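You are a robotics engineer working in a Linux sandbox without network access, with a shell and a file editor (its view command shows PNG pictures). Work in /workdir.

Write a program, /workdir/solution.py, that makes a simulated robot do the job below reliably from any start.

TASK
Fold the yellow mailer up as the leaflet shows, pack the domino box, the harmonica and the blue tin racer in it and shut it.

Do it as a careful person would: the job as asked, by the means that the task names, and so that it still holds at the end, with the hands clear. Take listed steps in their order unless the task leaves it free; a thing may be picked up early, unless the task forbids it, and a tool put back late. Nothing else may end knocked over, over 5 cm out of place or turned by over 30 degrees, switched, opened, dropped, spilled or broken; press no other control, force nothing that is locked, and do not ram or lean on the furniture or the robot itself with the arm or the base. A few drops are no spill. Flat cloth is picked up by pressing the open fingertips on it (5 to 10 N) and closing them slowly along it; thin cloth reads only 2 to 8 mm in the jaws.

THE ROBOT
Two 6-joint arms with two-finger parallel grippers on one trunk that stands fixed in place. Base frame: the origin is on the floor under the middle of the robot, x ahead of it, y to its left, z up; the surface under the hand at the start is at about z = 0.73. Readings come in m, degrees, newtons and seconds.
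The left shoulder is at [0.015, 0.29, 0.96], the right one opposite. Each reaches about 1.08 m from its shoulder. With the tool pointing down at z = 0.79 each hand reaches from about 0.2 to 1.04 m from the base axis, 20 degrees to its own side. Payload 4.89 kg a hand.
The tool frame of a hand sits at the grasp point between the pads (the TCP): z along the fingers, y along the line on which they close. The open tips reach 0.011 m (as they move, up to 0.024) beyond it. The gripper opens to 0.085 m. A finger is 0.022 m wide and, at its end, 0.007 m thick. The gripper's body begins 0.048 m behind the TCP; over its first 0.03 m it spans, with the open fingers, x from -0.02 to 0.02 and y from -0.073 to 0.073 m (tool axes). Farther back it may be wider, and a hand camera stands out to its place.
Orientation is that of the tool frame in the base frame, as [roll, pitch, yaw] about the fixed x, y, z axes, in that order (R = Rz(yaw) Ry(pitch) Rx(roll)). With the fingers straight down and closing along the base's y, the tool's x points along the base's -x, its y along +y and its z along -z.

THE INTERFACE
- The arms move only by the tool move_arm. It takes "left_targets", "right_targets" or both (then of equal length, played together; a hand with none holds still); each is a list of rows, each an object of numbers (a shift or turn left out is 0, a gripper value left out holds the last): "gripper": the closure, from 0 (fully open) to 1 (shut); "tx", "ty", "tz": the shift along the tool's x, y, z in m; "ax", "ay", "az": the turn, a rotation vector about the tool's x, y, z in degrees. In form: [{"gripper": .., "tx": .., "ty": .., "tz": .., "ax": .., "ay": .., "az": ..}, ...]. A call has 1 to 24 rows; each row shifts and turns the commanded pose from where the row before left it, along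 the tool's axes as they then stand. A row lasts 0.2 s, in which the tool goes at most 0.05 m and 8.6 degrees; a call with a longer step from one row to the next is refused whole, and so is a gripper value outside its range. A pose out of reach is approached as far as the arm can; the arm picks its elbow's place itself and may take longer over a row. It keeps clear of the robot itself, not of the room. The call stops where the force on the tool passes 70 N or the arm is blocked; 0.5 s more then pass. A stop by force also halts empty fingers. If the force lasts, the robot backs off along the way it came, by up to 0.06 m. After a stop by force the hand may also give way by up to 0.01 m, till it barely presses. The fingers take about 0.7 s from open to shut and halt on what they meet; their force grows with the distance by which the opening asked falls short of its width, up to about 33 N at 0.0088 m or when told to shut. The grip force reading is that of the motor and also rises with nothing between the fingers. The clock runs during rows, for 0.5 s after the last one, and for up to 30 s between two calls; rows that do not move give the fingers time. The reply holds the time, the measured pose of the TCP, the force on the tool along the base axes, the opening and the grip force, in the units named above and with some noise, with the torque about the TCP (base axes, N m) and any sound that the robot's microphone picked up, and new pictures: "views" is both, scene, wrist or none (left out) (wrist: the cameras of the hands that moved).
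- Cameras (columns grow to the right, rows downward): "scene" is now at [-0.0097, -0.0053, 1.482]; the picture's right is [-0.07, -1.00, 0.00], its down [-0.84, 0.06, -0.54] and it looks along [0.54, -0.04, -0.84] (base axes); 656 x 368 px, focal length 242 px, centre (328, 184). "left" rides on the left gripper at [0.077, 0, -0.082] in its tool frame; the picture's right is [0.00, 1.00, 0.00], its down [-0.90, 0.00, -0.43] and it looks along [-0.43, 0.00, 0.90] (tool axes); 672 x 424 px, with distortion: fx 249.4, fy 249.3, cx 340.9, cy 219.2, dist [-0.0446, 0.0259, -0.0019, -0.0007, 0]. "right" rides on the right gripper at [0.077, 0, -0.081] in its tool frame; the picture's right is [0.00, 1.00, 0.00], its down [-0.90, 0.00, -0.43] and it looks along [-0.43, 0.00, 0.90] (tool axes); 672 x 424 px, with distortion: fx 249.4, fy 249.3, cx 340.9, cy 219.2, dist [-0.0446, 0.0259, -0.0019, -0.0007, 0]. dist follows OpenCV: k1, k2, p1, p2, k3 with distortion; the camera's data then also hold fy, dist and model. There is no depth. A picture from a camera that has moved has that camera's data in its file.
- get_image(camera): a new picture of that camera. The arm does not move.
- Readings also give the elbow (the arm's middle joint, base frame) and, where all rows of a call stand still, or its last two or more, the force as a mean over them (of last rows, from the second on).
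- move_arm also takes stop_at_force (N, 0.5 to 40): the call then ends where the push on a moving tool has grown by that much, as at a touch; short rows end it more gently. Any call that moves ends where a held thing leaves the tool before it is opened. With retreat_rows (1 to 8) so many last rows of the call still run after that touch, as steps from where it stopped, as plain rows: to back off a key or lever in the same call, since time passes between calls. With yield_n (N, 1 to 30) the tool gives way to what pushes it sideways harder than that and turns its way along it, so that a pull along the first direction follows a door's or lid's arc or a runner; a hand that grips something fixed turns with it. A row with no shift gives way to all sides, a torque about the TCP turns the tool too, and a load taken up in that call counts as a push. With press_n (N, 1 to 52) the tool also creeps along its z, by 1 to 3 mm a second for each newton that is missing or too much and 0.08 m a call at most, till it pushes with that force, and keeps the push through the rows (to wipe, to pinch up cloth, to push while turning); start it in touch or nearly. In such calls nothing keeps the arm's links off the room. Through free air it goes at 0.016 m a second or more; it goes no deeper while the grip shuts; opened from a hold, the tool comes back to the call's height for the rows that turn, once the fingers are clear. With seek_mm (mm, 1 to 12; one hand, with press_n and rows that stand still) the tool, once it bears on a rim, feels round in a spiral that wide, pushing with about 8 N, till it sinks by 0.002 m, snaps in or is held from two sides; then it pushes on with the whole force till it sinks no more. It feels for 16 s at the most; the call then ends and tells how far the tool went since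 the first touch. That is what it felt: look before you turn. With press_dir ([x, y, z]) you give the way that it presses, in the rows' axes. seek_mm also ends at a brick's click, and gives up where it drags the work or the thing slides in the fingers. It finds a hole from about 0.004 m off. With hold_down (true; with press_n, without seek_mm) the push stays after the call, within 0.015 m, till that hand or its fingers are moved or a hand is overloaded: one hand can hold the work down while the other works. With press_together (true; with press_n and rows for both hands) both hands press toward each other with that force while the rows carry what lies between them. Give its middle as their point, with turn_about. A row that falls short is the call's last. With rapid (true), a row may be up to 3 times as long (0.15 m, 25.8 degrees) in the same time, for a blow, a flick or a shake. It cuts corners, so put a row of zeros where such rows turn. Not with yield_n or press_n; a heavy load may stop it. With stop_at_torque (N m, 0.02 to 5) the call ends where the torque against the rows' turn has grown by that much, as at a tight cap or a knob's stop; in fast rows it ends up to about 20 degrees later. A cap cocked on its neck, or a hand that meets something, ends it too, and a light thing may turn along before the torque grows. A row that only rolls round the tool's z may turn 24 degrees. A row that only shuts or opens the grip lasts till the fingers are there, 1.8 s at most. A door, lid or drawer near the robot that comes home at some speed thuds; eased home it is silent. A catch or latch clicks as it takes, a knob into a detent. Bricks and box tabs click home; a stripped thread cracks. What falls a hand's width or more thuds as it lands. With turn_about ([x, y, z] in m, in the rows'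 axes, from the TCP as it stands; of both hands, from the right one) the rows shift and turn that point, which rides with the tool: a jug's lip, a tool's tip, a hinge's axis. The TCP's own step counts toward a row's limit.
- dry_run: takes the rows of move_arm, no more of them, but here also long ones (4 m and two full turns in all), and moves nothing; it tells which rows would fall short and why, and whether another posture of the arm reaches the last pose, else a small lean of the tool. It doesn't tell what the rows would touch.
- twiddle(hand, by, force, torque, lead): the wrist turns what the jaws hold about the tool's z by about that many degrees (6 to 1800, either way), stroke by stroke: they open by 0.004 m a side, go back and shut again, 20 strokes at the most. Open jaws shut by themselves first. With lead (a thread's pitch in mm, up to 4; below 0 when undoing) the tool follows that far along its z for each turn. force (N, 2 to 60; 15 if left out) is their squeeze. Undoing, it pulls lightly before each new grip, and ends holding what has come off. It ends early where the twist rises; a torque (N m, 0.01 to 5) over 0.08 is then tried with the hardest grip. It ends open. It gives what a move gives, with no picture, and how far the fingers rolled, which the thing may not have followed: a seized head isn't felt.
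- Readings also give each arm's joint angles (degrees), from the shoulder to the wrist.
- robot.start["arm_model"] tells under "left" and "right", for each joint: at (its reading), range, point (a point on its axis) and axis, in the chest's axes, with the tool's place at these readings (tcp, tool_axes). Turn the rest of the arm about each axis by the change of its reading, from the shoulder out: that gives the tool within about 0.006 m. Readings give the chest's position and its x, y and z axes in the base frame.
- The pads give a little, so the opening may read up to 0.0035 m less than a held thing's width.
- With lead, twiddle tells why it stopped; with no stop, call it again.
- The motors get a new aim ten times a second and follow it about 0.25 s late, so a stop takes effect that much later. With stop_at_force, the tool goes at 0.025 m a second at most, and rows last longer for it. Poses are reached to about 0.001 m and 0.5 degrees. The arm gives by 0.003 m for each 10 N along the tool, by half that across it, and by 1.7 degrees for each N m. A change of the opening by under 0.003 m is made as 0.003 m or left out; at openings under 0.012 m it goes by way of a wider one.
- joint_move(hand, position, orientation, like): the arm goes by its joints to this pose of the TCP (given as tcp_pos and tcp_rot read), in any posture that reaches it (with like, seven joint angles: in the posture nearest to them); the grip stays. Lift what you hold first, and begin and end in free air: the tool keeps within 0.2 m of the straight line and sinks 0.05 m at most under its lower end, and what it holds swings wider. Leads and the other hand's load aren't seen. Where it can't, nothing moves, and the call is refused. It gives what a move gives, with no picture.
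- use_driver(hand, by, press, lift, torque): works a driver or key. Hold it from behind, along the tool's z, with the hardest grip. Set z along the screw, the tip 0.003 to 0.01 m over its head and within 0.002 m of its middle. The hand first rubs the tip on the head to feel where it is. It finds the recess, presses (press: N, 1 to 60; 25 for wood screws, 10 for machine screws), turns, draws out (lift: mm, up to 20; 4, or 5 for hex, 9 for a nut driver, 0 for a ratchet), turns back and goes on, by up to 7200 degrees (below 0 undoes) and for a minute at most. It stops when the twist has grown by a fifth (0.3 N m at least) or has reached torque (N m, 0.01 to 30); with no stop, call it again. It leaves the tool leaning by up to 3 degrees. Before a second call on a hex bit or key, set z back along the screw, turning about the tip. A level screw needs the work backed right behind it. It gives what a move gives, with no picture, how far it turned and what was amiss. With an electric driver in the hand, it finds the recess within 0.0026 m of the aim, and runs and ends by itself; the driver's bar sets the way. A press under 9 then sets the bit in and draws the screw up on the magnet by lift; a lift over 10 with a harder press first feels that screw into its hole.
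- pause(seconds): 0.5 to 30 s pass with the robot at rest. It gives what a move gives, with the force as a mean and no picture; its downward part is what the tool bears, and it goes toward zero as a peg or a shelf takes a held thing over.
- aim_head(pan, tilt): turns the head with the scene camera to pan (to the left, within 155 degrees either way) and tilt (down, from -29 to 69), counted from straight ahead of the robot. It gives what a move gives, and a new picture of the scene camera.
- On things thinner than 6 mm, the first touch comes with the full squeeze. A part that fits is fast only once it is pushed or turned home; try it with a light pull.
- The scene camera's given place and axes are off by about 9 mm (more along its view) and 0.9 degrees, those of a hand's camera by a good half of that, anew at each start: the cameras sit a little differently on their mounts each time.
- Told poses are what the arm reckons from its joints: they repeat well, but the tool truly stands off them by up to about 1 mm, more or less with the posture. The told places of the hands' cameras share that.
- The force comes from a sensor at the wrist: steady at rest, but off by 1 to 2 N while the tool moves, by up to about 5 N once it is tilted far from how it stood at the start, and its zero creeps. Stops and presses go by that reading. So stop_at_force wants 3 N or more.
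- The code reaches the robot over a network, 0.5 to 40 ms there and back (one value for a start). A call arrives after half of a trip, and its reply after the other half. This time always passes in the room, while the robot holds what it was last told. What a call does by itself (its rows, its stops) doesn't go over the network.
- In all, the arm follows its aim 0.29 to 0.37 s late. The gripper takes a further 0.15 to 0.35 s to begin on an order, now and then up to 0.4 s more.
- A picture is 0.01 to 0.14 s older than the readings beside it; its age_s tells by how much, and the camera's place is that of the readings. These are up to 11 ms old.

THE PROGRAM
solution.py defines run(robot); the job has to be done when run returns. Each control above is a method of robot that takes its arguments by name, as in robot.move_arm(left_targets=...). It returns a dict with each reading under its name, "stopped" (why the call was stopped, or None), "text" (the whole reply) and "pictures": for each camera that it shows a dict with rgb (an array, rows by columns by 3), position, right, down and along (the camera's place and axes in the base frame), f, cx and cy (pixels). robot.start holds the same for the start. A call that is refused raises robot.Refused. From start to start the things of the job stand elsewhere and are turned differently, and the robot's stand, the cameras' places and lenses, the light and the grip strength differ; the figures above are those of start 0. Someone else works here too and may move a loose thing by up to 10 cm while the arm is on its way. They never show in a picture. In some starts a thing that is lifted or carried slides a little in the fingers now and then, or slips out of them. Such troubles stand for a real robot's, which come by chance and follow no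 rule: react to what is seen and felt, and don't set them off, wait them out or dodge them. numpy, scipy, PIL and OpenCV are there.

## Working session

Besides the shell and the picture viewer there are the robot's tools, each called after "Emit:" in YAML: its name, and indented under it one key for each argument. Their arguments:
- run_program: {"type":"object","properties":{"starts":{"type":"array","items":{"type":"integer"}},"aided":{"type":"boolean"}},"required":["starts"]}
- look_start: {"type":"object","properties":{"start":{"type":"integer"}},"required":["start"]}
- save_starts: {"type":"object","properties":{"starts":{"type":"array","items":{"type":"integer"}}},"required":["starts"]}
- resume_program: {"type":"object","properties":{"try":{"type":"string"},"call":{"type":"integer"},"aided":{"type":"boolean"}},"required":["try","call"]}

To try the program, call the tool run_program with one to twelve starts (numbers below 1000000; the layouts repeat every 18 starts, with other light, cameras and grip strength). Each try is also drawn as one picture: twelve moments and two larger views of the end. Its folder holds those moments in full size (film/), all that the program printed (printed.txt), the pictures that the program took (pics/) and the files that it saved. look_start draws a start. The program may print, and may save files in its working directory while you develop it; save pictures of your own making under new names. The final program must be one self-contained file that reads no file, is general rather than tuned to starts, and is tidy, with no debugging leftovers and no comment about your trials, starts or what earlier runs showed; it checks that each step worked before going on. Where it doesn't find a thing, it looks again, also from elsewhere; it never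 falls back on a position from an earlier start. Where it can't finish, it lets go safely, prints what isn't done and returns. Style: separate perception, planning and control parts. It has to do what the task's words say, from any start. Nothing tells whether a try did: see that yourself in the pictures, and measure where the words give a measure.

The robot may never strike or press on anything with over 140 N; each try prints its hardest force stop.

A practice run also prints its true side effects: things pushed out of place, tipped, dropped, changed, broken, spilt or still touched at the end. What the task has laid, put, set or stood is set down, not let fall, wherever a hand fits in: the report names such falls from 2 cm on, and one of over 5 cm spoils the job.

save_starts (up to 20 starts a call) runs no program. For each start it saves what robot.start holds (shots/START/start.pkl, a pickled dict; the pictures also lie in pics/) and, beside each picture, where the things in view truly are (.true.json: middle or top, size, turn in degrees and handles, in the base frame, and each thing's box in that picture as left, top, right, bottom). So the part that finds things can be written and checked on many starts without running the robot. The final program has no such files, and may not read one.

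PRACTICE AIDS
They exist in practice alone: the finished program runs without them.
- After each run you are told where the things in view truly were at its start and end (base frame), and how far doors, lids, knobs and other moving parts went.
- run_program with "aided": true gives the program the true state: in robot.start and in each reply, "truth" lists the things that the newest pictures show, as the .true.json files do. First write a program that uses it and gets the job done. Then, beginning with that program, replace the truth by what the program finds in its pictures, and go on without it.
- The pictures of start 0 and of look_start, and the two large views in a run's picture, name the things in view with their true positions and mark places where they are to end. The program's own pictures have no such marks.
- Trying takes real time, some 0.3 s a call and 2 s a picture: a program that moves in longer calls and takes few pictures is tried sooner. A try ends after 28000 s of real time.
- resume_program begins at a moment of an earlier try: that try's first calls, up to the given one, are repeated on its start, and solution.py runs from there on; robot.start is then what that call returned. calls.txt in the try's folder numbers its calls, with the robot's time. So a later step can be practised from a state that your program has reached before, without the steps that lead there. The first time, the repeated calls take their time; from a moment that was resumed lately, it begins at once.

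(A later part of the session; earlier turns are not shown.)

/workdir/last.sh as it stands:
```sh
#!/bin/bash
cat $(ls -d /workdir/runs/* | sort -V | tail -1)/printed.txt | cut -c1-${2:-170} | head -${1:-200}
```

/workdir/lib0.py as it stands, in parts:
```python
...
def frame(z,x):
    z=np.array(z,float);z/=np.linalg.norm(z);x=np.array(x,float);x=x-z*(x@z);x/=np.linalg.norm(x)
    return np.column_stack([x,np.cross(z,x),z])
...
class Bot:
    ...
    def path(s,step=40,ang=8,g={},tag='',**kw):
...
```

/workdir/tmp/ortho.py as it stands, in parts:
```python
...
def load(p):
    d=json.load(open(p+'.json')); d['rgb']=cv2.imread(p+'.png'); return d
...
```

View /workdir/tmp/a.png

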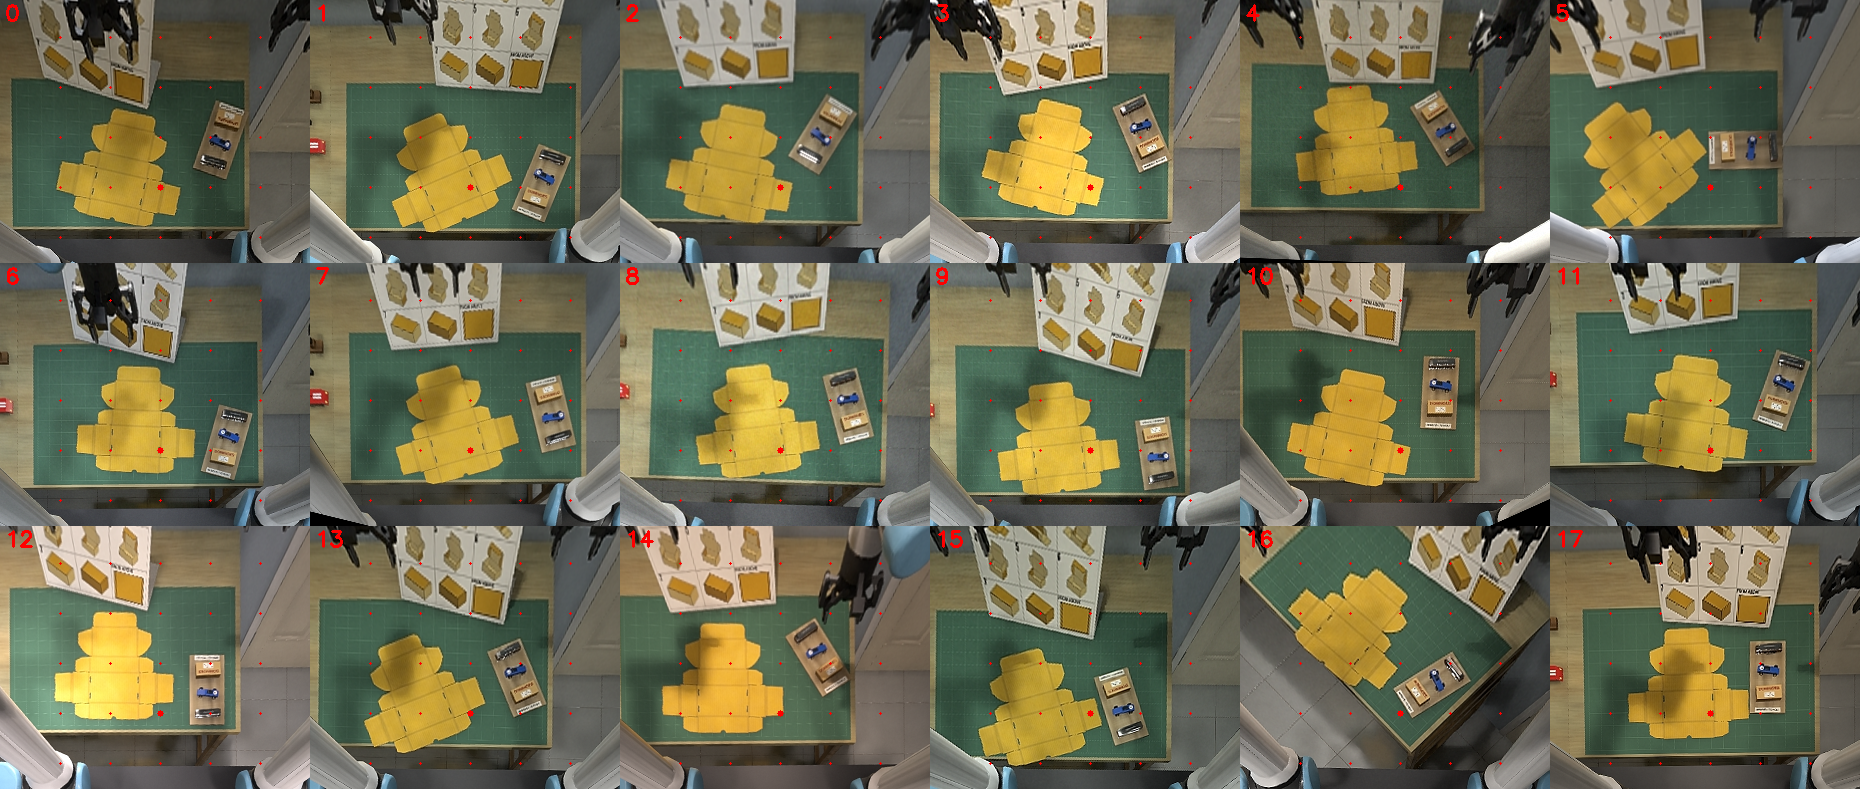

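```bash
mkdir -p /workdir/src; cd /workdir; cat > src/a_base.py <<'E'
"""Folds a roll-end mailer, packs three things in it and shuts it.

Lengths are in mm and angles in degrees. The mailer's frame has its origin on the table under the middle of the
box's floor, U to the right, V toward the lid and W up. A hand's pose is that of the tip of its shut fingers.
"""
import cv2
import numpy as np
from scipy.optimize import least_squares
from scipy.spatial.transform import Rotation

U, V, W = np.eye(3)
HANDS = ('left', 'right')
TABLE = 730.0
TIP = 24.0


class Failed(Exception):
    """A step did not come off."""


# ---------------------------------------------------------------- geometry

def sind(a):
    return np.sin(np.radians(a))


def cosd(a):
    return np.cos(np.radians(a))


def vec(*values):
    return np.array(values, float)


def unit(v):
    return np.asarray(v, float) / np.linalg.norm(v)


def turn(axis, angle):
    return Rotation.from_rotvec(np.asarray(axis, float) * angle, degrees=True).as_matrix()


def turn_between(a, b):
    """The rotation vector, in the axes of a, that takes orientation a to b."""
    return Rotation.from_matrix(a.T @ b).as_rotvec(degrees=True)


def wrap(angle, period=360):
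    return (angle + period / 2) % period - period / 2


def lean(tilt, toward, camera):
    """A hand that points down, its body tilted to the bearing toward and its camera at the bearing camera."""
    x = vec(cosd(camera), sind(camera), 0)
    return turn([-sind(toward), cosd(toward), 0], tilt) @ np.column_stack([x, np.cross(-W, x), -W])


class Frame:
    """An upright frame on the table."""

    def __init__(self, x, y, yaw, z=TABLE):
        self.origin, self.yaw, self.axes = vec(x, y, z), yaw, turn(W, yaw)

    def to_base(self, p):
        return np.asarray(p, float) @ self.axes.T + self.origin

    def from_base(self, p):
        return (np.asarray(p, float) - self.origin) @ self.axes

    def moved(self, du, dv, dyaw=0.0, dw=0.0):
        x, y, z = self.to_base([du, dv, dw])
        return Frame(x, y, self.yaw + dyaw, z)


class Arm:
    """The kinematics of one arm, in the base frame."""
    JOINTS = [0, 1, 3, 4, 5, 6]

    def __init__(self, start, hand):
        model = start['arm_model'][hand]
        chest, axes = np.array(start['chest position']), np.array(start['chest axes'])
        self.zero = np.array(model['at'])[self.JOINTS]
        self.range = np.array(model['range'])[self.JOINTS]
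        self.points = 1000 * (chest + np.array(model['point'])[self.JOINTS] @ axes)
        self.axes = np.array(model['axis'])[self.JOINTS] @ axes
        self.tool = Rotation.from_euler('xyz', start[hand + '_tcp_rot'], degrees=True).as_matrix()
        self.tip = 1000 * np.array(start[hand + '_tcp_pos']) + self.tool[:, 2] * TIP

    def forward(self, q):
        """The tip's pose, and the joints' points and axes."""
        turns = Rotation.from_rotvec(self.axes * (q - self.zero)[:, None], degrees=True).as_matrix()
        R, shift, points, axes = np.eye(3), np.zeros(3), [], []
        for point, axis, joint in zip(self.points, self.axes, turns):
            points.append(R @ point + shift)
            axes.append(R @ axis)
            R = R @ joint
            shift = points[-1] - R @ point
        return R @ self.tip + shift, R @ self.tool, np.array(points), np.array(axes)

    def solve(self, p, R, q):
        """The joint angles for a pose that lie nearest to q, or None."""
        for _ in range(25):
            tip, tool, points, axes = self.forward(q)
            error = np.r_[p - tip, 300 * Rotation.from_matrix(R @ tool.T).as_rotvec()]
            if np.linalg.norm(error) < 1:
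                return q
            J = np.vstack([np.cross(axes, tip - points).T, 300 * axes.T])
            step = np.degrees(J.T @ np.linalg.solve(J @ J.T + 100 * np.eye(6), error))
            q = q + step / max(1, np.abs(step).max() / 30)
        return None

    def margin(self, q):
        """How far the joints are from their stops, a straight elbow and a straight wrist."""
        return min((q - self.range[:, 0]).min(), (self.range[:, 1] - q).min(), q[2] - 12, abs(wrap(q[4], 180)) - 10)
E
cat > tmp/t1.py <<'E'
import sys,pickle,time; sys.path.insert(0,'src')
from a_base import *
np.set_printoptions(precision=1,suppress=True,linewidth=200)
st=pickle.load(open('shots/12/start.pkl','rb'))
A={h:Arm(st,h) for h in HANDS}
F=Frame(499,193,-91)
t=time.time()
for h,p,R in [('right',(0,300,100),lean(0,0,0)),('right',(56,282,128),lean(0,0,0)),('right',(60,278,128),lean(0,0,0)),('left',(0,320,0),lean(0,0,-90)),('left',(0,320,0),lean(0,0,180)),('right',(40,185,0),lean(35,-40,-40))]:
    q=A[h].solve(F.to_base(p),F.axes@R,A[h].zero); print(h,p,q,None if q is None else A[h].margin(q))
print(time.time()-t)
E
python3 tmp/t1.py
```

```text
right (0, 300, 100) None None
right (56, 282, 128) [ 29.   73.2  10.7  84.   90.  -60. ] -1.315260992405209
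right (60, 278, 128) [ 28.9  70.3  16.8  87.   90.  -60.1] 4.752284391139419
left (0, 320, 0) [  7.3  55.2  66.6 121.8  90.    6.3] 54.5769663306514
left (0, 320, 0) [  7.3  55.2  66.6 121.8  90.  -83.7] 54.619224931554754
right (40, 185, 0) [ 29.8  55.8  85.5 174.8  79.2 -15.9] 56.18725434341458
0.009233951568603516
```

```bash
cd /workdir; cat > src/d_control.py <<'E'


# ---------------------------------------------------------------- control

class Hands:
    """Moves the two hands through poses given in the mailer's frame."""
    STIFFNESS = 2.9

    def __init__(self, robot):
        self.robot, self.reply = robot, robot.start
        self.frame = Frame(0, 0, -90)
        self.aims = {hand: self.measured(hand) for hand in HANDS}

    def measured(self, hand):
        R = Rotation.from_euler('xyz', self.reply[hand + '_tcp_rot'], degrees=True).as_matrix()
        return 1000 * np.array(self.reply[hand + '_tcp_pos']) + R[:, 2] * TIP, R

    def local(self, pose):
        return self.frame.from_base(pose[0]), self.frame.axes.T @ pose[1]

    def pose(self, hand):
        return self.local(self.measured(hand))

    def aim(self, hand):
        return self.local(self.aims[hand])

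    def force(self, hand):
        return np.array(self.reply[hand + '_contact_force']) @ self.frame.axes

    def opening(self, hand):
        return 1000 * self.reply[hand + '_gripper_width']

    def rows(self, paths, step, angle):
        """Cuts paths of equally many (point, orientation[, opening]) into rows, with the aim after each row."""
        rows = {hand: [] for hand in paths}
        now = {hand: self.aims[hand] for hand in paths}
        for stops in zip(*paths.values()):
            goals = {hand: (self.frame.to_base(stop[0]), self.frame.axes @ stop[1]) for hand, stop in zip(paths, stops)}
            count = max(max(np.linalg.norm(p - now[hand][0]) / step,
                            np.linalg.norm(turn_between(now[hand][1], R)) / angle) for hand, (p, R) in goals.items())
            count = max(1, int(np.ceil(count - 1e-6)))
            for hand, stop in zip(paths, stops):
                (p, R), (goal, goal_R) = now[hand], goals[hand]
                shift, twist = (goal - p) / count, turn_between(R, goal_R) / count
                for _ in range(count):
                    new_p, new_R = p + shift, R @ turn(twist, 1)
                    move = R.T @ (new_p - new_R[:, 2] * TIP - p + R[:, 2] * TIP) / 1000
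                    row = dict(zip(('tx', 'ty', 'tz', 'ax', 'ay', 'az'), map(float, (*move, *twist))))
                    if len(stop) > 2:
                        row['gripper'] = float(np.clip(1 - stop[2] / 85, 0, 1))
                    p, R = new_p, new_R
                    rows[hand].append((row, (p, R)))
                now[hand] = p, R
        return rows

    def move(self, paths, step=44.0, angle=8.5, **options):
        """Plays the paths, a dict by hand. Fails where a hand is stopped or falls short."""
        rows = self.rows(paths, step, angle)
        for first in range(0, len(next(iter(rows.values()))), 24):
            part = {hand: rows[hand][first:first + 24] for hand in rows}
            try:
                self.reply = self.robot.move_arm(**{hand + '_targets': [row for row, _ in part[hand]] for hand in part},
                                                 **options)
            except self.robot.Refused as refusal:
                raise Failed(f'a move was refused: {refusal}')
            self.aims.update({hand: part[hand][-1][1] for hand in part})
            short = [hand for hand in part if self.reply['stopped'] or self.lags(hand)]
            self.aims.update({hand: self.measured(hand) for hand in short})
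            if short and 'stop_at_force' in options:
                return True
            if short:
                raise Failed(f"the {short[0]} hand did not get through: {self.reply['stopped'] or 'it fell short'}")
        return False

    def lags(self, hand):
        (p, R), (aim, aim_R), load = self.measured(hand), self.aims[hand], np.linalg.norm(self.force(hand))
        return np.linalg.norm(p - aim) > 4 + load / 2 or np.linalg.norm(turn_between(R, aim_R)) > 2.5 + load / 10

    def go(self, hand, *stops, **options):
        return self.move({hand: list(stops)}, **options)

    def swing(self, hand, p, R, opening=None):
        """Stops on a straight line to a pose, along which the wrist rolls the way that keeps it from its stop."""
        start, start_R = self.aim(hand)
        shoulder = self.frame.from_base([60, 420 if hand == 'left' else -420, 0])

        def split(point, axes):
            axis = np.cross(-W, axes[:, 2])
            tilt = axis / max(np.linalg.norm(axis), 1e-9) * np.degrees(np.arccos(np.clip(-axes[2, 2], -1, 1)))
            x, home = turn(tilt, -1) @ axes[:, 0], shoulder - point
            home = np.degrees(np.arctan2(home[1], home[0]))
            return np.r_[point, tilt, home + wrap(np.degrees(np.arctan2(x[1], x[0])) - home)]

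        a, b = split(start, start_R), split(np.asarray(p, float), R)
        count = int(max(np.linalg.norm(b[:3] - a[:3]) / 43, np.linalg.norm(b[3:] - a[3:]) / 8.2)) + 1
        extra = () if opening is None else (opening,)
        return [(x[:3], turn(x[3:6], 1) @ lean(0, 0, x[6]), *extra) for x in np.linspace(a, b, count + 1)[1:]]

    def fly(self, hand, p, R, opening=None, then=()):
        self.go(hand, *self.swing(hand, p, R, opening), *then)

    def wait(self, seconds):
        self.reply = self.robot.pause(seconds=seconds)
E
cat > src/e_steps.py <<'E'


MAT, CARD = -0.3, 2.5


def reach(R, direction):
    """How far the shut tip stands out from its middle in a direction."""
    return 11 * abs(R[:, 0] @ direction) + 7.5 * abs(R[:, 1] @ direction)


def shortening(opening):
    """How far the finger tips draw back from the shut tip as they open."""
    return 57.2 - np.sqrt(57.5 ** 2 - (opening / 2 - 5.5) ** 2)


def sided(side, tilt, toward, camera):
    """lean(), as given for the right side (1) and mirrored for the left (-1)."""
    return lean(tilt, toward, camera) if side > 0 else lean(tilt, 180 - toward, 180 - camera)


def hand_at(side):
    return 'right' if side > 0 else 'left'


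def hold(hands, hand, u, v, R, force=35, back=110):
    p = vec(u, v, MAT + CARD + reach(R, W))
    hands.fly(hand, p - R[:, 2] * back, R, 0, then=[(p + W * 6, R)])
    down = -0.72 * W + 0.28 * R[:, 2]
    hands.go(hand, (p, R), (p + down / -down[2] * force / hands.STIFFNESS, R), step=4)


def unhold(hands, hand, back=110):
    p, R = hands.pose(hand)[0], hands.aim(hand)[1]
    hands.go(hand, (p, R), (p + W * 6, R), (p + W * 6 - R[:, 2] * back, R))


def pry(hands, hand, hinge, out, length, R, top=80, force=15):
    hinge, tip = vec(*hinge, MAT - 0.5), reach(R, out)
    edge = hinge + out * (length + tip)
    hands.fly(hand, edge + out * 6 + W * 90, R, 0, then=[(edge + out * 6 + W * 4, R)])
    hands.go(hand, (edge + out * 6, R), (edge + out * 2, R), (edge - out * 3.5, R), step=3)
    depth = 3.5
    for _ in range(4):
        missing = force - hands.force(hand) @ out
        if abs(missing) < 2.5:
            break
        depth += np.clip(missing / hands.STIFFNESS, -3, 4)
        hands.go(hand, (edge - out * depth, R), step=3)
    radius = length - depth
    hands.go(hand, *[(hinge + out * (tip + radius * cosd(a)) + W * radius * sind(a), R)
                     for a in np.linspace(0, top, int(np.ceil(top / 9)) + 1)[1:]])


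def front_wall(hands):
    R = lean(0, 0, -90)
    hold(hands, 'left', 30, 45, lean(35, 115, 115))
    pry(hands, 'right', (30, -61.5), -V, 65, R)
    p = hands.pose('right')[0]
    hands.go('right', (p + [0, -2, 10], R), (p + [0, -70, 10], R), ((30, -150, 20), R))

    def at(a, r=52):
        return vec(30, -61.5 - r * cosd(a) - 1.25 * sind(a) - 11, 1.25 + r * sind(a)), R

    hands.go('right', ((30, -100, 35), R), *map(at, np.linspace(70, 140, 8)), step=14)
    hands.wait(8)
    hands.go('right', *map(at, (122, 105, 87, 70)), ((30, -110, 50), R), ((60, -110, 130), R), step=25)
    unhold(hands, 'left')


def back_wall(hands):
    R = lean(0, 0, 180)
    hands.fly('left', (-200, 150, 130), R)
    hold(hands, 'right', 0, 175, lean(35, -60, -60))
    pry(hands, 'left', (0, 246), V, 58, R, top=86)
    p = hands.pose('left')[0]
    hands.go('left', (p + [0, 2, 12], R), ((0, 275, 75), R, 60))

    def rear_pad(a, opening):
        return vec(0, 246 + 58 * cosd(a) + 1.25 - opening / 2, 58 * sind(a) - 26 - shortening(opening)), R, opening

    hands.go('left', ((0, 280, 14), R), *[rear_pad(a, 60) for a in (45, 55, 65, 75)], step=20)
    hands.go('left', *[rear_pad(a, w) for a, w in ((80, 45), (85, 30), (88, 15))], ((0, 246, 33), R, 0), step=10)
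    unhold(hands, 'right')
    hold(hands, 'right', 150, -15, lean(35, 0, 0))

    def pinch(a, flap, slack=0.0):
        hinge = vec(0, 61.5, 1) + (184.6 + slack) * vec(0, cosd(a), sind(a))
        return hinge + 32 * vec(0, cosd(flap), sind(flap)), lean(flap - 90, -90, 180)

    for angles in ((8, 16, 24, 35), (50, 65, 80, 95), (110, 125, 138)):
        hands.go('left', *[pinch(a, 90 + 30 * max(0, a - 60) / 78, a / 60) for a in angles], step=25)
    hands.wait(8)
    hands.go('left', *[pinch(a, f) for a, f in ((120, 112), (100, 104), (80, 97))], step=30)
    p, R = pinch(80, 97)
    hands.go('left', (p, R, 50), (p, R), (p, R), (p - R[:, 2] * 60, R))
    unhold(hands, 'right')
E
cat > src/y_dev.py <<'E'


np.set_printoptions(precision=1,suppress=True,linewidth=200)
import inspect
def _ab(n): return ''.join(w[0] for w in n[14:].split())
def _things(r):
    t=r.get('truth',[]); return t['things'] if isinstance(t,dict) else t
class Dev(Hands):
    watch=(); quiet=False; n=0
    def show(s,hs,tag=''):
        T={_ab(x['name']):x['now'] for x in _things(s.reply) if 'now' in x}
        for h in hs:
            p,R=s.pose(h); c,C=s.aim(h)
            print(f"{tag[:9]:9s} {s.reply['clock']:.1f} {h[0]}",p,'e',p-c,'F',s.force(h).round(0),'w%.0f'%s.opening(h),(s.reply['stopped'] or '')[:60],s.reply.get('sound') or '',' '.join(f'{k}={T[k]:.0f}' for k in s.watch if k in T))
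    def move(s,paths,*a,**k):
        tag=[f.function for f in inspect.stack(0)[1:4] if f.function not in('go','fly')][0]
        try: r=Hands.move(s,paths,*a,**k)
        except Failed:
            s.show(paths,tag); print(s.reply['text'][:700]); raise
        if not s.quiet: s.show(paths,tag)
        return r
    def wait(s,t): Hands.wait(s,t); s.show(HANDS,'wait')
    def truth(s,*cams):
        T={}
        for c in cams or ['scene']:
            for x in _things(s.robot.get_image(camera=c)): T[x['name']]=x
        m=T.get('yellow mailer')
        print('TRUTH',None if not m else (s.frame.from_base(1000*np.array(m['centre'])),m['yaw'],m['tilt']),' '.join(f"{_ab(n)}={x['now']:.0f}" for n,x in T.items() if 'now' in x))
        return T
    def refit(s,*cams):
        T=s.truth(*cams); P=[];Q=[]
        for n,q in {'back wall':(0,61.5),'front wall':(0,-61.5),'left outer wall':(-103.2,0),'right outer wall':(103.2,0)}.items():
            if 'yellow mailer '+n in T: P.append(T['yellow mailer '+n]['pivot'][:2]);Q.append(q)
        m=T.get('yellow mailer')
        if m is None: print('no truth for the mailer'); return T
        P.append(m['centre'][:2]);Q.append((0,0)); P=np.array(P)*1000;Q=np.array(Q,float)
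        p=P-P.mean(0);q=Q-Q.mean(0); a=np.radians(m['yaw'])
        sn=(q[:,0]*p[:,1]-q[:,1]*p[:,0]).sum()+3000*np.sin(a); c=(q*p).sum()+3000*np.cos(a); yaw=np.degrees(np.arctan2(sn,c))
        s.frame=Frame(*(P.mean(0)-turn(W,yaw)[:2,:2]@Q.mean(0)),yaw); return T
E
cat > mk.sh <<'E'
#!/bin/bash
# usage: mk.sh < run-function
cd /workdir; cat src/[a-y]_*.py - > solution.py; python3 -m py_compile solution.py
E
chmod +x mk.sh; ./mk.sh <<'E'
def run(robot):
    h=Dev(robot); h.watch=['fw','bw','l','tf']; h.refit(); h.quiet=True
    h.fly('right',(200,-140,150),lean(0,0,-90),0)
    front_wall(h); h.quiet=False
    h.refit()
    back_wall(h)
    h.fly('left',(-260,0,280),lean(0,0,-150))
    h.refit('scene','left','right')
E
```

```text
(no output)
```

Emit:
run_program:
  starts: [14]
  aided: true

```text
start 14: the program ran to its end; ended at 85 s after 39 calls; force stops 0; side effects: none; picture: runs/010_start14/film.png
truly, at the start (base frame, m): yellow mailer middle [0.44, 0.213, 0.731], turned -91.0 degrees; domino box middle [0.547, -0.209, 0.748], turned -55.0 degrees; yellow mailer inside top [0.444, 0.213, 0.733], turned -91.0 degrees; harmonica middle [0.692, -0.12, 0.748], turned -54.0 degrees; blue tin racer middle [0.624, -0.162, 0.748], turned -64.0 degrees; posting board middle [0.607, -0.173, 0.734], turned -58.0 degrees; yellow mailer right inner wall middle [0.438, 0.005, 0.731], turned to 0.0 degrees (shut 90.0, open 0.0); yellow mailer left lid wing middle [0.628, 0.327, 0.731], turned to 0.0 degrees (shut 90.0, open 0.0); yellow mailer lid middle [0.626, 0.211, 0.731], turned to -0.0 degrees (shut 90.0, open 0.0); yellow mailer tuck flap middle [0.715, 0.21, 0.731], turned to -0.0 degrees (shut 90.0, open 0.0); yellow mailer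 left back ear middle [0.534, 0.339, 0.731], turned to 0.0 degrees (shut 90.0, open 0.0); yellow mailer back wall middle [0.534, 0.212, 0.731], turned to -0.0 degrees (shut 90.0, open 0.0); yellow mailer right wall top middle [0.438, 0.041, 0.731], turned to 0.0 degrees (shut 90.0, open 0.0); mailer leaflet middle [0.902, 0.213, 0.863], turned -85.0 degrees; yellow mailer right back ear middle [0.531, 0.084, 0.731], turned to 0.0 degrees (shut 90.0, open 0.0); yellow mailer right lid wing middle [0.626, 0.094, 0.731], turned to 0.0 degrees (shut 90.0, open 0.0)
truly, at the end (base frame, m): yellow mailer middle [0.438, 0.215, 0.732], turned -89.0 degrees; domino box middle [0.547, -0.209, 0.748], turned -55.0 degrees; yellow mailer inside top [0.442, 0.215, 0.733], turned -89.0 degrees; harmonica middle [0.692, -0.12, 0.748], turned -54.0 degrees; yellow mailer right inner wall middle [0.441, 0.007, 0.732], turned to -0.0 degrees (shut 90.0, open 0.0); yellow mailer right wall top middle [0.44, 0.043, 0.732], turned to 1.2 degrees (shut 90.0, open 0.0); yellow mailer right outer wall middle [0.44, 0.079, 0.732], turned to -0.0 degrees (shut 90.0, open 0.0); yellow mailer right lid wing middle [0.531, 0.099, 0.854], turned to 0.2 degrees (shut 90.0, open 0.0); yellow mailer right back ear middle [0.509, 0.088, 0.762], turned to 0.1 degrees (shut 90.0, open 0.0); yellow mailer right front ear middle [0.347, 0.086, 0.732], turned to 0.9 degrees (shut 90.0, open 0.0); yellow mailer left lid wing middle [0.528, 0.332, 0.854], turned to 0.2 degrees (shut 90.0, open 0.0); yellow mailer lid middle [0.53, 0.216, 0.853], turned to 1.3 degrees (shut 90.0, open 0.0); yellow mailer back wall middle [0.508, 0.215, 0.763], turned to 75.5 degrees (shut 90.0, open 0.0); posting board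 middle [0.607, -0.173, 0.734], turned -58.0 degrees; yellow mailer front wall middle [0.345, 0.213, 0.732], turned to 0.0 degrees (shut 90.0, open 0.0); yellow mailer tuck flap middle [0.546, 0.216, 0.94], turned to 8.3 degrees (shut 90.0, open 0.0)
truly, parts that move: yellow mailer right inner wall turns from 90 (shut) to 0 (open) degrees: 0 at the start, 0 to 0 on the way, -0 at the end; yellow mailer left lid wing turns from 90 (shut) to 0 (open) degrees: 0 at the start, 0 to 0.2 on the way, 0.2 at the end; yellow mailer lid turns from 90 (shut) to 0 (open) degrees: -0 at the start, -0.1 to 10.9 on the way, 1.3 at the end; yellow mailer tuck flap turns from 90 (shut) to 0 (open) degrees: -0 at the start, -18.3 to 90.6 on the way, 8.3 at the end; yellow mailer left back ear turns from 90 (shut) to 0 (open) degrees: 0 at the start, 0 to 0.1 on the way, 0 at the end; yellow mailer back wall turns from 90 (shut) to 0 (open) degrees: -0 at the start, -0 to 134 on the way, 75.5 at the end; yellow mailer right wall top turns from 90 (shut) to 0 (open) degrees: 0 at the start, 0 to 1.8 on the way, 1.2 at the end; yellow mailer right back ear turns from 90 (shut) to 0 (open) degrees: 0 at the start, 0 to 0.1 on the way, 0.1 at the end
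 rbe=0 rlw=0
wait      30.4 l [30.3 46.8  8.4] e [-0.5  3.6 12. ] F [-2.  1. 35.] w0   fw=-0 bw=0 l=-0
wait      30.4 r [ 29.7 -34.   35.2] e [-0.3 -0.5  0.5] F [-0. -1.  0.] w0   fw=-0 bw=0 l=-0
TRUTH (array([1. , 2.3, 2. ]), -90.0, 0) bw=0 l=-0 fw=-0 rfe=0 lbe=0 rbe=0 llw=-0 rlw=0 tf=0 row=0 low=0
back_wall 37.0 l [-200.5  150.1  129.5] e [-0.5  0.1 -0.5] F [-0. -0. -0.] w0   fw=-0
hold      39.4 r [  0.1 174.7  15. ] e [ 0.1 -0.3  0.5] F [ 0. -2.  0.] w0   bw=0 l=-0 tf=0
hold      41.2 r [ -0.9 175.5   8.7] e [ 0.1 -1.3 12.3] F [ 7. -7. 23.] w0   bw=-0 l=0 tf=0
pry       43.8 l [  0.7 317.5   3.6] e [ 0.7 -0.   0.4] F [ 0. -0.  0.] w0   bw=-0 l=0 tf=0
pry       45.6 l [  0.4 310.7   0.8] e [0.4 2.7 1.6] F [ 1. 11.  0.] w0   bw=-0 l=0 tf=1
pry       46.4 l [  0.4 310.4   0.8] e [0.4 3.9 1.6] F [ 1. 13. -0.] w0   bw=-0 l=0 tf=1
pry       49.0 l [ -0.  259.7  58. ] e [-0.   2.5  5.9] F [-1.  5. 10.] w0   bw=-0 l=0 tf=83
back_wall 50.6 l [  0.5 274.   75.9] e [ 0.5 -1.   0.9] F [ 0. -1.  0.] w60   bw=-0 l=0 tf=39
back_wall 53.0 l [  0.3 232.2  25. ] e [ 0.3 -0.   0.2] F [ 1.  3. -1.] w60   bw=-0 l=0 tf=76
back_wall 54.4 l [  0.4 246.6  32.4] e [ 0.4  0.6 -0.6] F [0. 4. 1.] w3   bw=-0 l=0 tf=91
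unhold    56.0 r [ 30.1 121.5 104.7] e [ 0.1  0.3 -0.1] F [-0. -1. -0.] w0   bw=-0 l=0 tf=90
hold      59.0 r [150.4 -15.1  14.4] e [ 0.4 -0.1 -0.1] F [ 1. -2.  1.] w0   fw=-0 bw=-0 l=0 tf=89
hold      60.9 r [149.4 -14.6   8.6] e [ 1.4  0.4 12.1] F [ 8. -8. 33.] w0   fw=0 bw=-0 l=0 tf=89
back_wall 63.0 l [  0.2 211.9 138.3] e [ 0.2 -1.3 -0.9] F [ 1. -2. -3.] w3   fw=0 bw=28 l=11 tf=51
back_wall 65.7 l [  0.2  37.3 216.2] e [ 0.2 -0.5 -1.4] F [ 1.  2. -4.] w3   fw=0 bw=90 l=6 tf=7
back_wall 67.9 l [ -0.1 -93.5 153.2] e [-0.1 -0.1 -0.6] F [ 1.  4. -1.] w3   fw=0 bw=134 l=5 tf=-18
wait      76.4 l [ -0.1 -93.7 153.3] e [-0.1 -0.3 -0.5] F [ 1.  4. -1.] w3   fw=0 bw=134 l=5 tf=-18
wait      76.4 r [148.2 -14.1   8.6] e [ 0.2  0.9 12.1] F [ 3. -5. 33.] w0   fw=0 bw=134 l=5 tf=-18
back_wall 78.8 l [ -0.6  88.6 215.4] e [-0.6 -1.1  0.8] F [-2. -0.  4.] w3   fw=0 bw=78 l=3 tf=17
back_wall 81.6 l [  0.1  81.7 273.5] e [ 0.1 -0.7 -0.6] F [ 0.  0. -0.] w50   fw=0 bw=76 l=1 tf=8
unhold    83.4 r [211.7 -14.5 103.8] e [ 0.4 -0.5 -0.9] F [-0. -2.  1.] w0   fw=0 bw=76 l=1 tf=8
run       85.4 l [-258.7   -1.   279.9] e [ 1.3 -1.  -0.1] F [-0. -0.  0.] w50   fw=0 bw=76 l=1 tf=8
TRUTH (array([-3. , -3.6,  2. ]), -89.0, 0) riw=-0 rwt=1 row=-0 rlw=0 rbe=0 rfe=1 llw=0 l=1 bw=76 fw=0 tf=8
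```

```bash
cd /workdir; ./last.sh 60 150
```

```text
TRUTH (array([-213.,  440.,    1.]), -91.0, 0) riw=0 llw=0 l=-0 tf=-0 lbe=0 bw=-0 rwt=0 rbe=0 rlw=0
wait      30.4 l [30.3 46.8  8.4] e [-0.5  3.6 12. ] F [-2.  1. 35.] w0   fw=-0 bw=0 l=-0
wait      30.4 r [ 29.7 -34.   35.2] e [-0.3 -0.5  0.5] F [-0. -1.  0.] w0   fw=-0 bw=0 l=-0
TRUTH (array([1. , 2.3, 2. ]), -90.0, 0) bw=0 l=-0 fw=-0 rfe=0 lbe=0 rbe=0 llw=-0 rlw=0 tf=0 row=0 low=0
back_wall 37.0 l [-200.5  150.1  129.5] e [-0.5  0.1 -0.5] F [-0. -0. -0.] w0   fw=-0
hold      39.4 r [  0.1 174.7  15. ] e [ 0.1 -0.3  0.5] F [ 0. -2.  0.] w0   bw=0 l=-0 tf=0
hold      41.2 r [ -0.9 175.5   8.7] e [ 0.1 -1.3 12.3] F [ 7. -7. 23.] w0   bw=-0 l=0 tf=0
pry       43.8 l [  0.7 317.5   3.6] e [ 0.7 -0.   0.4] F [ 0. -0.  0.] w0   bw=-0 l=0 tf=0
pry       45.6 l [  0.4 310.7   0.8] e [0.4 2.7 1.6] F [ 1. 11.  0.] w0   bw=-0 l=0 tf=1
pry       46.4 l [  0.4 310.4   0.8] e [0.4 3.9 1.6] F [ 1. 13. -0.] w0   bw=-0 l=0 tf=1
pry       49.0 l [ -0.  259.7  58. ] e [-0.   2.5  5.9] F [-1.  5. 10.] w0   bw=-0 l=0 tf=83
back_wall 50.6 l [  0.5 274.   75.9] e [ 0.5 -1.   0.9] F [ 0. -1.  0.] w60   bw=-0 l=0 tf=39
back_wall 53.0 l [  0.3 232.2  25. ] e [ 0.3 -0.   0.2] F [ 1.  3. -1.] w60   bw=-0 l=0 tf=76
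back_wall 54.4 l [  0.4 246.6  32.4] e [ 0.4  0.6 -0.6] F [0. 4. 1.] w3   bw=-0 l=0 tf=91
unhold    56.0 r [ 30.1 121.5 104.7] e [ 0.1  0.3 -0.1] F [-0. -1. -0.] w0   bw=-0 l=0 tf=90
hold      59.0 r [150.4 -15.1  14.4] e [ 0.4 -0.1 -0.1] F [ 1. -2.  1.] w0   fw=-0 bw=-0 l=0 tf=89
hold      60.9 r [149.4 -14.6   8.6] e [ 1.4  0.4 12.1] F [ 8. -8. 33.] w0   fw=0 bw=-0 l=0 tf=89
back_wall 63.0 l [  0.2 211.9 138.3] e [ 0.2 -1.3 -0.9] F [ 1. -2. -3.] w3   fw=0 bw=28 l=11 tf=51
back_wall 65.7 l [  0.2  37.3 216.2] e [ 0.2 -0.5 -1.4] F [ 1.  2. -4.] w3   fw=0 bw=90 l=6 tf=7
back_wall 67.9 l [ -0.1 -93.5 153.2] e [-0.1 -0.1 -0.6] F [ 1.  4. -1.] w3   fw=0 bw=134 l=5 tf=-18
wait      76.4 l [ -0.1 -93.7 153.3] e [-0.1 -0.3 -0.5] F [ 1.  4. -1.] w3   fw=0 bw=134 l=5 tf=-18
wait      76.4 r [148.2 -14.1   8.6] e [ 0.2  0.9 12.1] F [ 3. -5. 33.] w0   fw=0 bw=134 l=5 tf=-18
back_wall 78.8 l [ -0.6  88.6 215.4] e [-0.6 -1.1  0.8] F [-2. -0.  4.] w3   fw=0 bw=78 l=3 tf=17
back_wall 81.6 l [  0.1  81.7 273.5] e [ 0.1 -0.7 -0.6] F [ 0.  0. -0.] w50   fw=0 bw=76 l=1 tf=8
unhold    83.4 r [211.7 -14.5 103.8] e [ 0.4 -0.5 -0.9] F [-0. -2.  1.] w0   fw=0 bw=76 l=1 tf=8
run       85.4 l [-258.7   -1.   279.9] e [ 1.3 -1.  -0.1] F [-0. -0.  0.] w50   fw=0 bw=76 l=1 tf=8
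TRUTH (array([-3. , -3.6,  2. ]), -89.0, 0) riw=-0 rwt=1 row=-0 rlw=0 rbe=0 rfe=1 llw=0 l=1 bw=76 fw=0 tf=8
```

```bash
cd /workdir; cat runs/010_start14/calls.txt | head -16; ls runs/010_start14/film; python3 -c "
import cv2,glob,numpy as np
f=sorted(glob.glob('runs/010_start14/film/*.png'))
ims=[cv2.imread(x) for x in f]; print(ims[0].shape)
cv2.imwrite('tmp/a.png',np.hstack(ims[1:4]))"
```

```text
1 0.0 s get_image
2 2.3 s move_arm
3 7.5 s move_arm
4 9.3 s move_arm
5 11.3 s move_arm
6 13.1 s move_arm
7 13.9 s move_arm
8 14.7 s move_arm
9 17.1 s move_arm
10 18.7 s move_arm
11 21.9 s move_arm
12 30.4 s pause
13 32.8 s move_arm
14 34.4 s move_arm
15 34.4 s get_image
16 37.0 s move_arm
00_0s.png
01_0s.png
02_13s.png
03_19s.png
04_30s.png
05_39s.png
06_46s.png
07_56s.png
08_63s.png
09_76s.png
10_85s.png
11_85s.png
(400, 640, 3)
```

View /workdir/tmp/a.png

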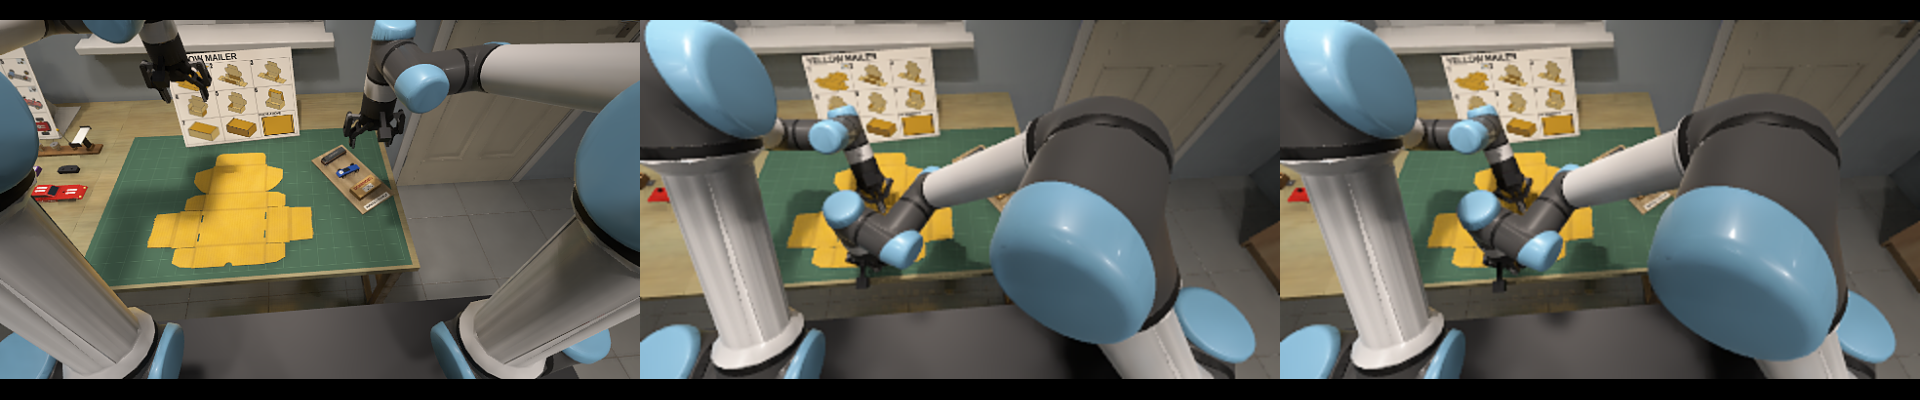

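```bash
cd /workdir; python3 - <<'E'
s=open('src/e_steps.py').read()
a=s.index('def hold('); b=s.index('def unhold(')
s=s[:a]+'''def hold(hands, hand, u, v, R, push=(0, 0), force=40, back=110):
    p, wanted = vec(u, v, MAT + CARD + reach(R, W)), vec(-push[0], -push[1], force)
    hands.fly(hand, p - R[:, 2] * back, R, 0, then=[(p + W * 6, R)])
    aim = p - wanted / hands.STIFFNESS
    hands.go(hand, (p, R), (aim, R), step=4)
    for _ in range(3):
        missing = wanted - hands.force(hand)
        if np.linalg.norm(missing) < 4:
            break
        aim = aim - np.clip(missing / 3.3, -6, 6)
        hands.go(hand, (aim, R), step=4)


'''+s[b:]
s=s.replace("hold(hands, 'left', 30, 45, lean(35, 115, 115))","hold(hands, 'left', 30, 45, lean(35, 115, 115), push=(0, -9))")
s=s.replace("hold(hands, 'right', 0, 175, lean(35, -60, -60))","hold(hands, 'right', 0, 175, lean(35, -60, -60), push=(0, 8))")
s=s.replace("hold(hands, 'right', 150, -15, lean(35, 0, 0))","hold(hands, 'right', 158, -15, lean(40, 0, -90), force=35)")
s=s.replace("(110, 125, 138)","(110, 126, 141.5)")
s=s.replace("""    hands.go(hand, *[(hinge + out * (tip + radius * cosd(a)) + W * radius * sind(a), R)
                     for a in np.linspace(0, top, int(np.ceil(top / 9)) + 1)[1:]])
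""","""    arc = [(hinge + out * (tip + radius * cosd(a)) + W * radius * sind(a), R)
           for a in np.linspace(0, top, int(np.ceil(top / 9)) + 1)[1:]]
    hands.go(hand, *arc[:2])
    hands.go(hand, *arc[2:])
""")
s+='''

def steady(hands, side, push=0):
    hold(hands, hand_at(-side), -25 * side, -8, sided(side, 22, 180, 180), push=(push * side, 0))


def ear(hands, side, end):
    hand, R = hand_at(side), sided(side, 44, 0, -90)

    def at(a, gap=0.0, r=43):
        along, face = vec(side * cosd(a), -end * sind(a), 0), vec(side * sind(a), end * cosd(a), 0)
        return vec(100 * side, 64 * end, 13) + along * r + face * (CARD / 2 + reach(R, face) + gap), R

    p = at(0, 22)[0]
    hands.fly(hand, p + [60 * side, 0, 50], R, 0, then=[(p, R)])
    hands.go(hand, *map(at, np.arange(0, 156, 11)), step=14)
    hands.wait(6)
    hands.go(hand, *map(at, (135, 115, 95, 75)), (vec(150 * side, 10 * end, 25), R), (vec(200 * side, 0, 70), R))


def side_wall(hands, side):
    hand, R, out = hand_at(side), sided(side, 0, 0, -90), U * side

    def flap(outer, top, r):
        """A point on the inner wall's under side, as (outward, up)."""
        return sum(length * vec(cosd(a), sind(a)) for length, a in
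                   ((65, outer), (7.1, outer + top / 2), (r, outer + top), (CARD / 2, outer + top - 90))) + [103.2, 1]

    def finger(point, opening):
        return out * (point[0] + opening / 2) + W * (point[1] - shortening(opening)), R, opening

    def lift(outer, top):
        return finger((max(flap(outer, top, 64)[0], flap(outer, top, 48)[0]) + 7.5, flap(outer, top, 48)[1]), 0)

    def roll(top, r, backing):
        point = flap(90, top, r) + [7.5 * (top < 90), 0]
        return finger(point, backing - point[0])

    pry(hands, hand, (171.7 * side, 0), out, 67.6, R, top=63, force=12)
    hands.go(hand, lift(0, 63), lift(10, 60), lift(20, 55), step=12)
    hands.go(hand, lift(32, 48), lift(45, 42), lift(55, 37), step=14)
    hands.go(hand, lift(65, 33), lift(80, 30), lift(90, 35), step=14)
    hands.go(hand, roll(50, 50, 120), roll(65, 50, 120), roll(80, 52, 120), step=8)
    hands.go(hand, roll(95, 45, 120), roll(110, 45, 120), roll(125, 43, 113), step=8)
    hands.go(hand, roll(140, 41, 106), roll(155, 39, 105), roll(170, 38, 104.5), step=5)
    p = finger((95, 30), 9.5)[0]
    hands.go(hand, (p, R, 0), (p, R), (p, R))
    hands.go(hand, (p, R, 40), (p, R), (p, R), (p + W * 100, R))
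'''
open('src/e_steps.py','w').write(s)
E
./mk.sh <<'E'
def run(robot):
    h=Dev(robot); h.watch=['fw']; h.refit()
    h.fly('right',(200,-140,150),lean(0,0,-90),0)
    front_wall(h); h.quiet=True
    h.refit(); h.watch=['bw']
    back_wall(h)
    h.fly('left',(-200,-20,220),lean(0,0,-150))
    h.refit('scene','left'); h.quiet=False;h.watch=['fw','bw','rfe','rbe','lfe','lbe']
    for side in (1,-1):
        steady(h,side)
        for end in (-1,1): ear(h,side,end); h.truth('scene',hand_at(side))
        unhold(h,hand_at(-side)); h.quiet=True
        h.fly(hand_at(-side),(-200*side,-20,150),lean(0,0,-90))
        h.refit()
E
```

```text
(no output)
```

Emit:
run_program:
  starts: [14]
  aided: true

```text
start 14: the program ran to its end; ended at 172 s after 83 calls; force stops 0; side effects: none; picture: runs/011_start14/film.png
truly, at the start (base frame, m): yellow mailer middle [0.44, 0.213, 0.731], turned -91.0 degrees; domino box middle [0.547, -0.209, 0.748], turned -55.0 degrees; yellow mailer inside top [0.444, 0.213, 0.733], turned -91.0 degrees; harmonica middle [0.692, -0.12, 0.748], turned -54.0 degrees; blue tin racer middle [0.624, -0.162, 0.748], turned -64.0 degrees; posting board middle [0.607, -0.173, 0.734], turned -58.0 degrees; yellow mailer right inner wall middle [0.438, 0.005, 0.731], turned to 0.0 degrees (shut 90.0, open 0.0); yellow mailer left lid wing middle [0.628, 0.327, 0.731], turned to 0.0 degrees (shut 90.0, open 0.0); yellow mailer lid middle [0.626, 0.211, 0.731], turned to -0.0 degrees (shut 90.0, open 0.0); yellow mailer tuck flap middle [0.715, 0.21, 0.731], turned to -0.0 degrees (shut 90.0, open 0.0); yellow mailer left back ear middle [0.534, 0.339, 0.731], turned to 0.0 degrees (shut 90.0, open 0.0); yellow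 mailer back wall middle [0.534, 0.212, 0.731], turned to -0.0 degrees (shut 90.0, open 0.0); yellow mailer right wall top middle [0.438, 0.041, 0.731], turned to 0.0 degrees (shut 90.0, open 0.0); mailer leaflet middle [0.902, 0.213, 0.863], turned -85.0 degrees; yellow mailer right back ear middle [0.531, 0.084, 0.731], turned to 0.0 degrees (shut 90.0, open 0.0); yellow mailer right lid wing middle [0.626, 0.094, 0.731], turned to 0.0 degrees (shut 90.0, open 0.0)
truly, at the end (base frame, m): yellow mailer middle [0.438, 0.214, 0.731], turned -90.0 degrees; domino box middle [0.547, -0.209, 0.748], turned -55.0 degrees; yellow mailer inside top [0.442, 0.214, 0.733], turned -90.0 degrees; blue tin racer middle [0.624, -0.162, 0.748], turned -64.0 degrees; yellow mailer left inner wall middle [0.438, 0.421, 0.732], turned to 0.0 degrees (shut 90.0, open 0.0); yellow mailer left wall top middle [0.438, 0.386, 0.732], turned to 0.1 degrees (shut 90.0, open 0.0); yellow mailer left outer wall middle [0.438, 0.35, 0.732], turned to 0.1 degrees (shut 90.0, open 0.0); yellow mailer left back ear middle [0.483, 0.314, 0.77], turned to 89.1 degrees (shut 90.0, open 0.0); yellow mailer left lid wing middle [0.537, 0.33, 0.851], turned to 0.3 degrees (shut 90.0, open 0.0); yellow mailer left front ear middle [0.345, 0.342, 0.732], turned to 0.3 degrees (shut 90.0, open 0.0); yellow mailer right lid wing middle [0.536, 0.098, 0.851], turned to 0.4 degrees (shut 90.0, open 0.0); yellow mailer right inner wall middle [0.437, 0.007, 0.732], turned to 0.0 degrees (shut 90.0, open 0.0); yellow mailer right wall top middle [0.437, 0.042, 0.732], turned to 0.5 degrees (shut 90.0, open 0.0); yellow mailer right back ear middle [0.482, 0.113, 0.77], turned to 88.3 degrees (shut 90.0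, open 0.0); yellow mailer right outer wall middle [0.437, 0.078, 0.732], turned to 0.0 degrees (shut 90.0, open 0.0); yellow mailer right front ear middle [0.345, 0.087, 0.732], turned to 0.3 degrees (shut 90.0, open 0.0)
truly, parts that move: yellow mailer right inner wall turns from 90 (shut) to 0 (open) degrees: 0 at the start, 0 to 0 on the way, 0 at the end; yellow mailer left lid wing turns from 90 (shut) to 0 (open) degrees: 0 at the start, 0 to 0.4 on the way, 0.3 at the end; yellow mailer lid turns from 90 (shut) to 0 (open) degrees: -0 at the start, -0.1 to 11.2 on the way, 1 at the end; yellow mailer tuck flap turns from 90 (shut) to 0 (open) degrees: -0 at the start, -21.8 to 90.5 on the way, 5.6 at the end; yellow mailer left back ear turns from 90 (shut) to 0 (open) degrees: 0 at the start, -1.2 to 151.8 on the way, 89.1 at the end; yellow mailer back wall turns from 90 (shut) to 0 (open) degrees: -0 at the start, -0.1 to 136.2 on the way, 72 at the end; yellow mailer right wall top turns from 90 (shut) to 0 (open) degrees: 0 at the start, 0 to 2.5 on the way, 0.5 at the end; yellow mailer right back ear turns from 90 (shut) to 0 (open) degrees: 0 at the start, -2.5 to 150.4 on the way, 88.3 at the end
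 fw=0 bw=77 lfe=0 lbe=-1
hold      97.4 l [-25.   -7.4   6.3] e [-0.7  3.2 12.6] F [ 1. -0. 39.] w0   fw=0 bw=77 lfe=0 lbe=-1
ear       99.8 r [142.9 -98.2  13.8] e [-0.1  0.   0.8] F [ 0. -2.  1.] w0   fw=0 bw=77 rfe=0 lfe=0 lbe=-1
ear       103.7 r [ 67.6 -33.   12.7] e [ 0.4 -0.  -0.3] F [ 1. -1.  1.] w0   fw=0 bw=77 rfe=0 rbe=-1 lfe=0 lbe=-1
wait      110.2 l [-25.   -7.4   6.3] e [-0.7  3.2 12.6] F [ 1. -0. 39.] w0   fw=0 bw=77 rfe=0 rbe=-1 lfe=0 lbe=-1
wait      110.2 r [ 67.8 -33.   12.8] e [ 0.5 -0.  -0.2] F [ 1. -2.  1.] w0   fw=0 bw=77 rfe=0 rbe=-1 lfe=0 lbe=-1
ear       112.2 r [200.2   0.3  70.3] e [0.2 0.3 0.3] F [-1. -2.  0.] w0   fw=0 bw=77 rbe=-1 lfe=0 lbe=-1
TRUTH (array([ 0.1, -0. ,  1. ]), -90.0, 0) bw=77 riw=0 fw=0 rwt=0 low=0 row=0 lbe=-1 rbe=-1 lfe=0 rlw=0 l=1 lwt=0
ear       114.0 r [142.9  98.5  13.6] e [-0.1  0.3  0.6] F [ 1. -2.  2.] w0   fw=0 bw=77 rbe=-1 lfe=0 lbe=-1
ear       117.8 r [67.3 32.7 13.6] e [ 0.1 -0.3  0.6] F [ 1. -3.  2.] w0   fw=0 bw=72 rfe=0 rbe=150 lfe=0 lbe=-1
wait      124.2 l [-25.   -7.4   6.3] e [-0.7  3.2 12.6] F [ 1. -0. 39.] w0   fw=0 bw=72 rfe=0 rbe=150 lfe=0 lbe=-1
wait      124.2 r [67.4 32.8 13.6] e [ 0.1 -0.3  0.6] F [ 1. -3.  2.] w0   fw=0 bw=72 rfe=0 rbe=150 lfe=0 lbe=-1
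ear       126.4 r [200.6  -0.3  70. ] e [ 0.6 -0.3 -0. ] F [-0. -2.  1.] w0   fw=0 bw=72 rbe=88 lfe=0 lbe=-1
TRUTH (array([ 0.1, -0. ,  1. ]), -90.0, 0) riw=0 bw=72 fw=0 rwt=0 low=0 row=0 lbe=-1 lfe=0 rbe=88 lwt=0 l=1 rlw=0
unhold    128.2 l [-66.4  -6.8 114. ] e [-0.2  0.7 -0.2] F [1. 0. 0.] w0   bw=72 rfe=0 rbe=88 lbe=-1
TRUTH (array([ 0.1, -0. ,  1. ]), -90.0, 0) riw=0 rwt=0 row=0 rbe=88 rlw=0 llw=0 rfe=0 liw=0 lwt=0 lbe=-1 low=0 lfe=0
wait      150.7 l [-67.8 -32.6  12.9] e [-0.5  0.4 -0.1] F [1. 1. 0.] w0   fw=0 bw=72 rfe=0 rbe=88 lfe=0 lbe=-1
wait      150.7 r [24.8 -7.7  6.4] e [-2.   3.2 17.8] F [ 1. -2. 38.] w0   fw=0 bw=72 rfe=0 rbe=88 lfe=0 lbe=-1
TRUTH (array([-0. ,  0.7,  1. ]), -90.0, 0) liw=0 rbe=88 bw=72 fw=0 lwt=0 row=0 low=0 lbe=-1 rfe=0 rwt=0 llw=0 l=1 lfe=0
wait      164.7 l [-67.3  33.1  12.6] e [ 0.   0.1 -0.4] F [ 0. -0.  0.] w0   fw=0 bw=72 rfe=0 rbe=88 lfe=0 lbe=152
wait      164.7 r [24.8 -7.6  6.4] e [-2.   3.3 17.8] F [ 0. -2. 38.] w0   fw=0 bw=72 rfe=0 rbe=88 lfe=0 lbe=152
TRUTH (array([-0. ,  0.7,  1. ]), -90.0, 0) liw=0 rbe=88 bw=72 lwt=0 fw=0 row=0 low=0 rfe=0 lbe=89 rwt=0 llw=0 l=1
TRUTH (array([-0. ,  0.7,  1. ]), -90.0, 0) liw=0 lwt=0 low=0 lbe=89 llw=0 lfe=0 rlw=0 riw=0 rwt=0 rbe=88 row=0 rfe=0
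```

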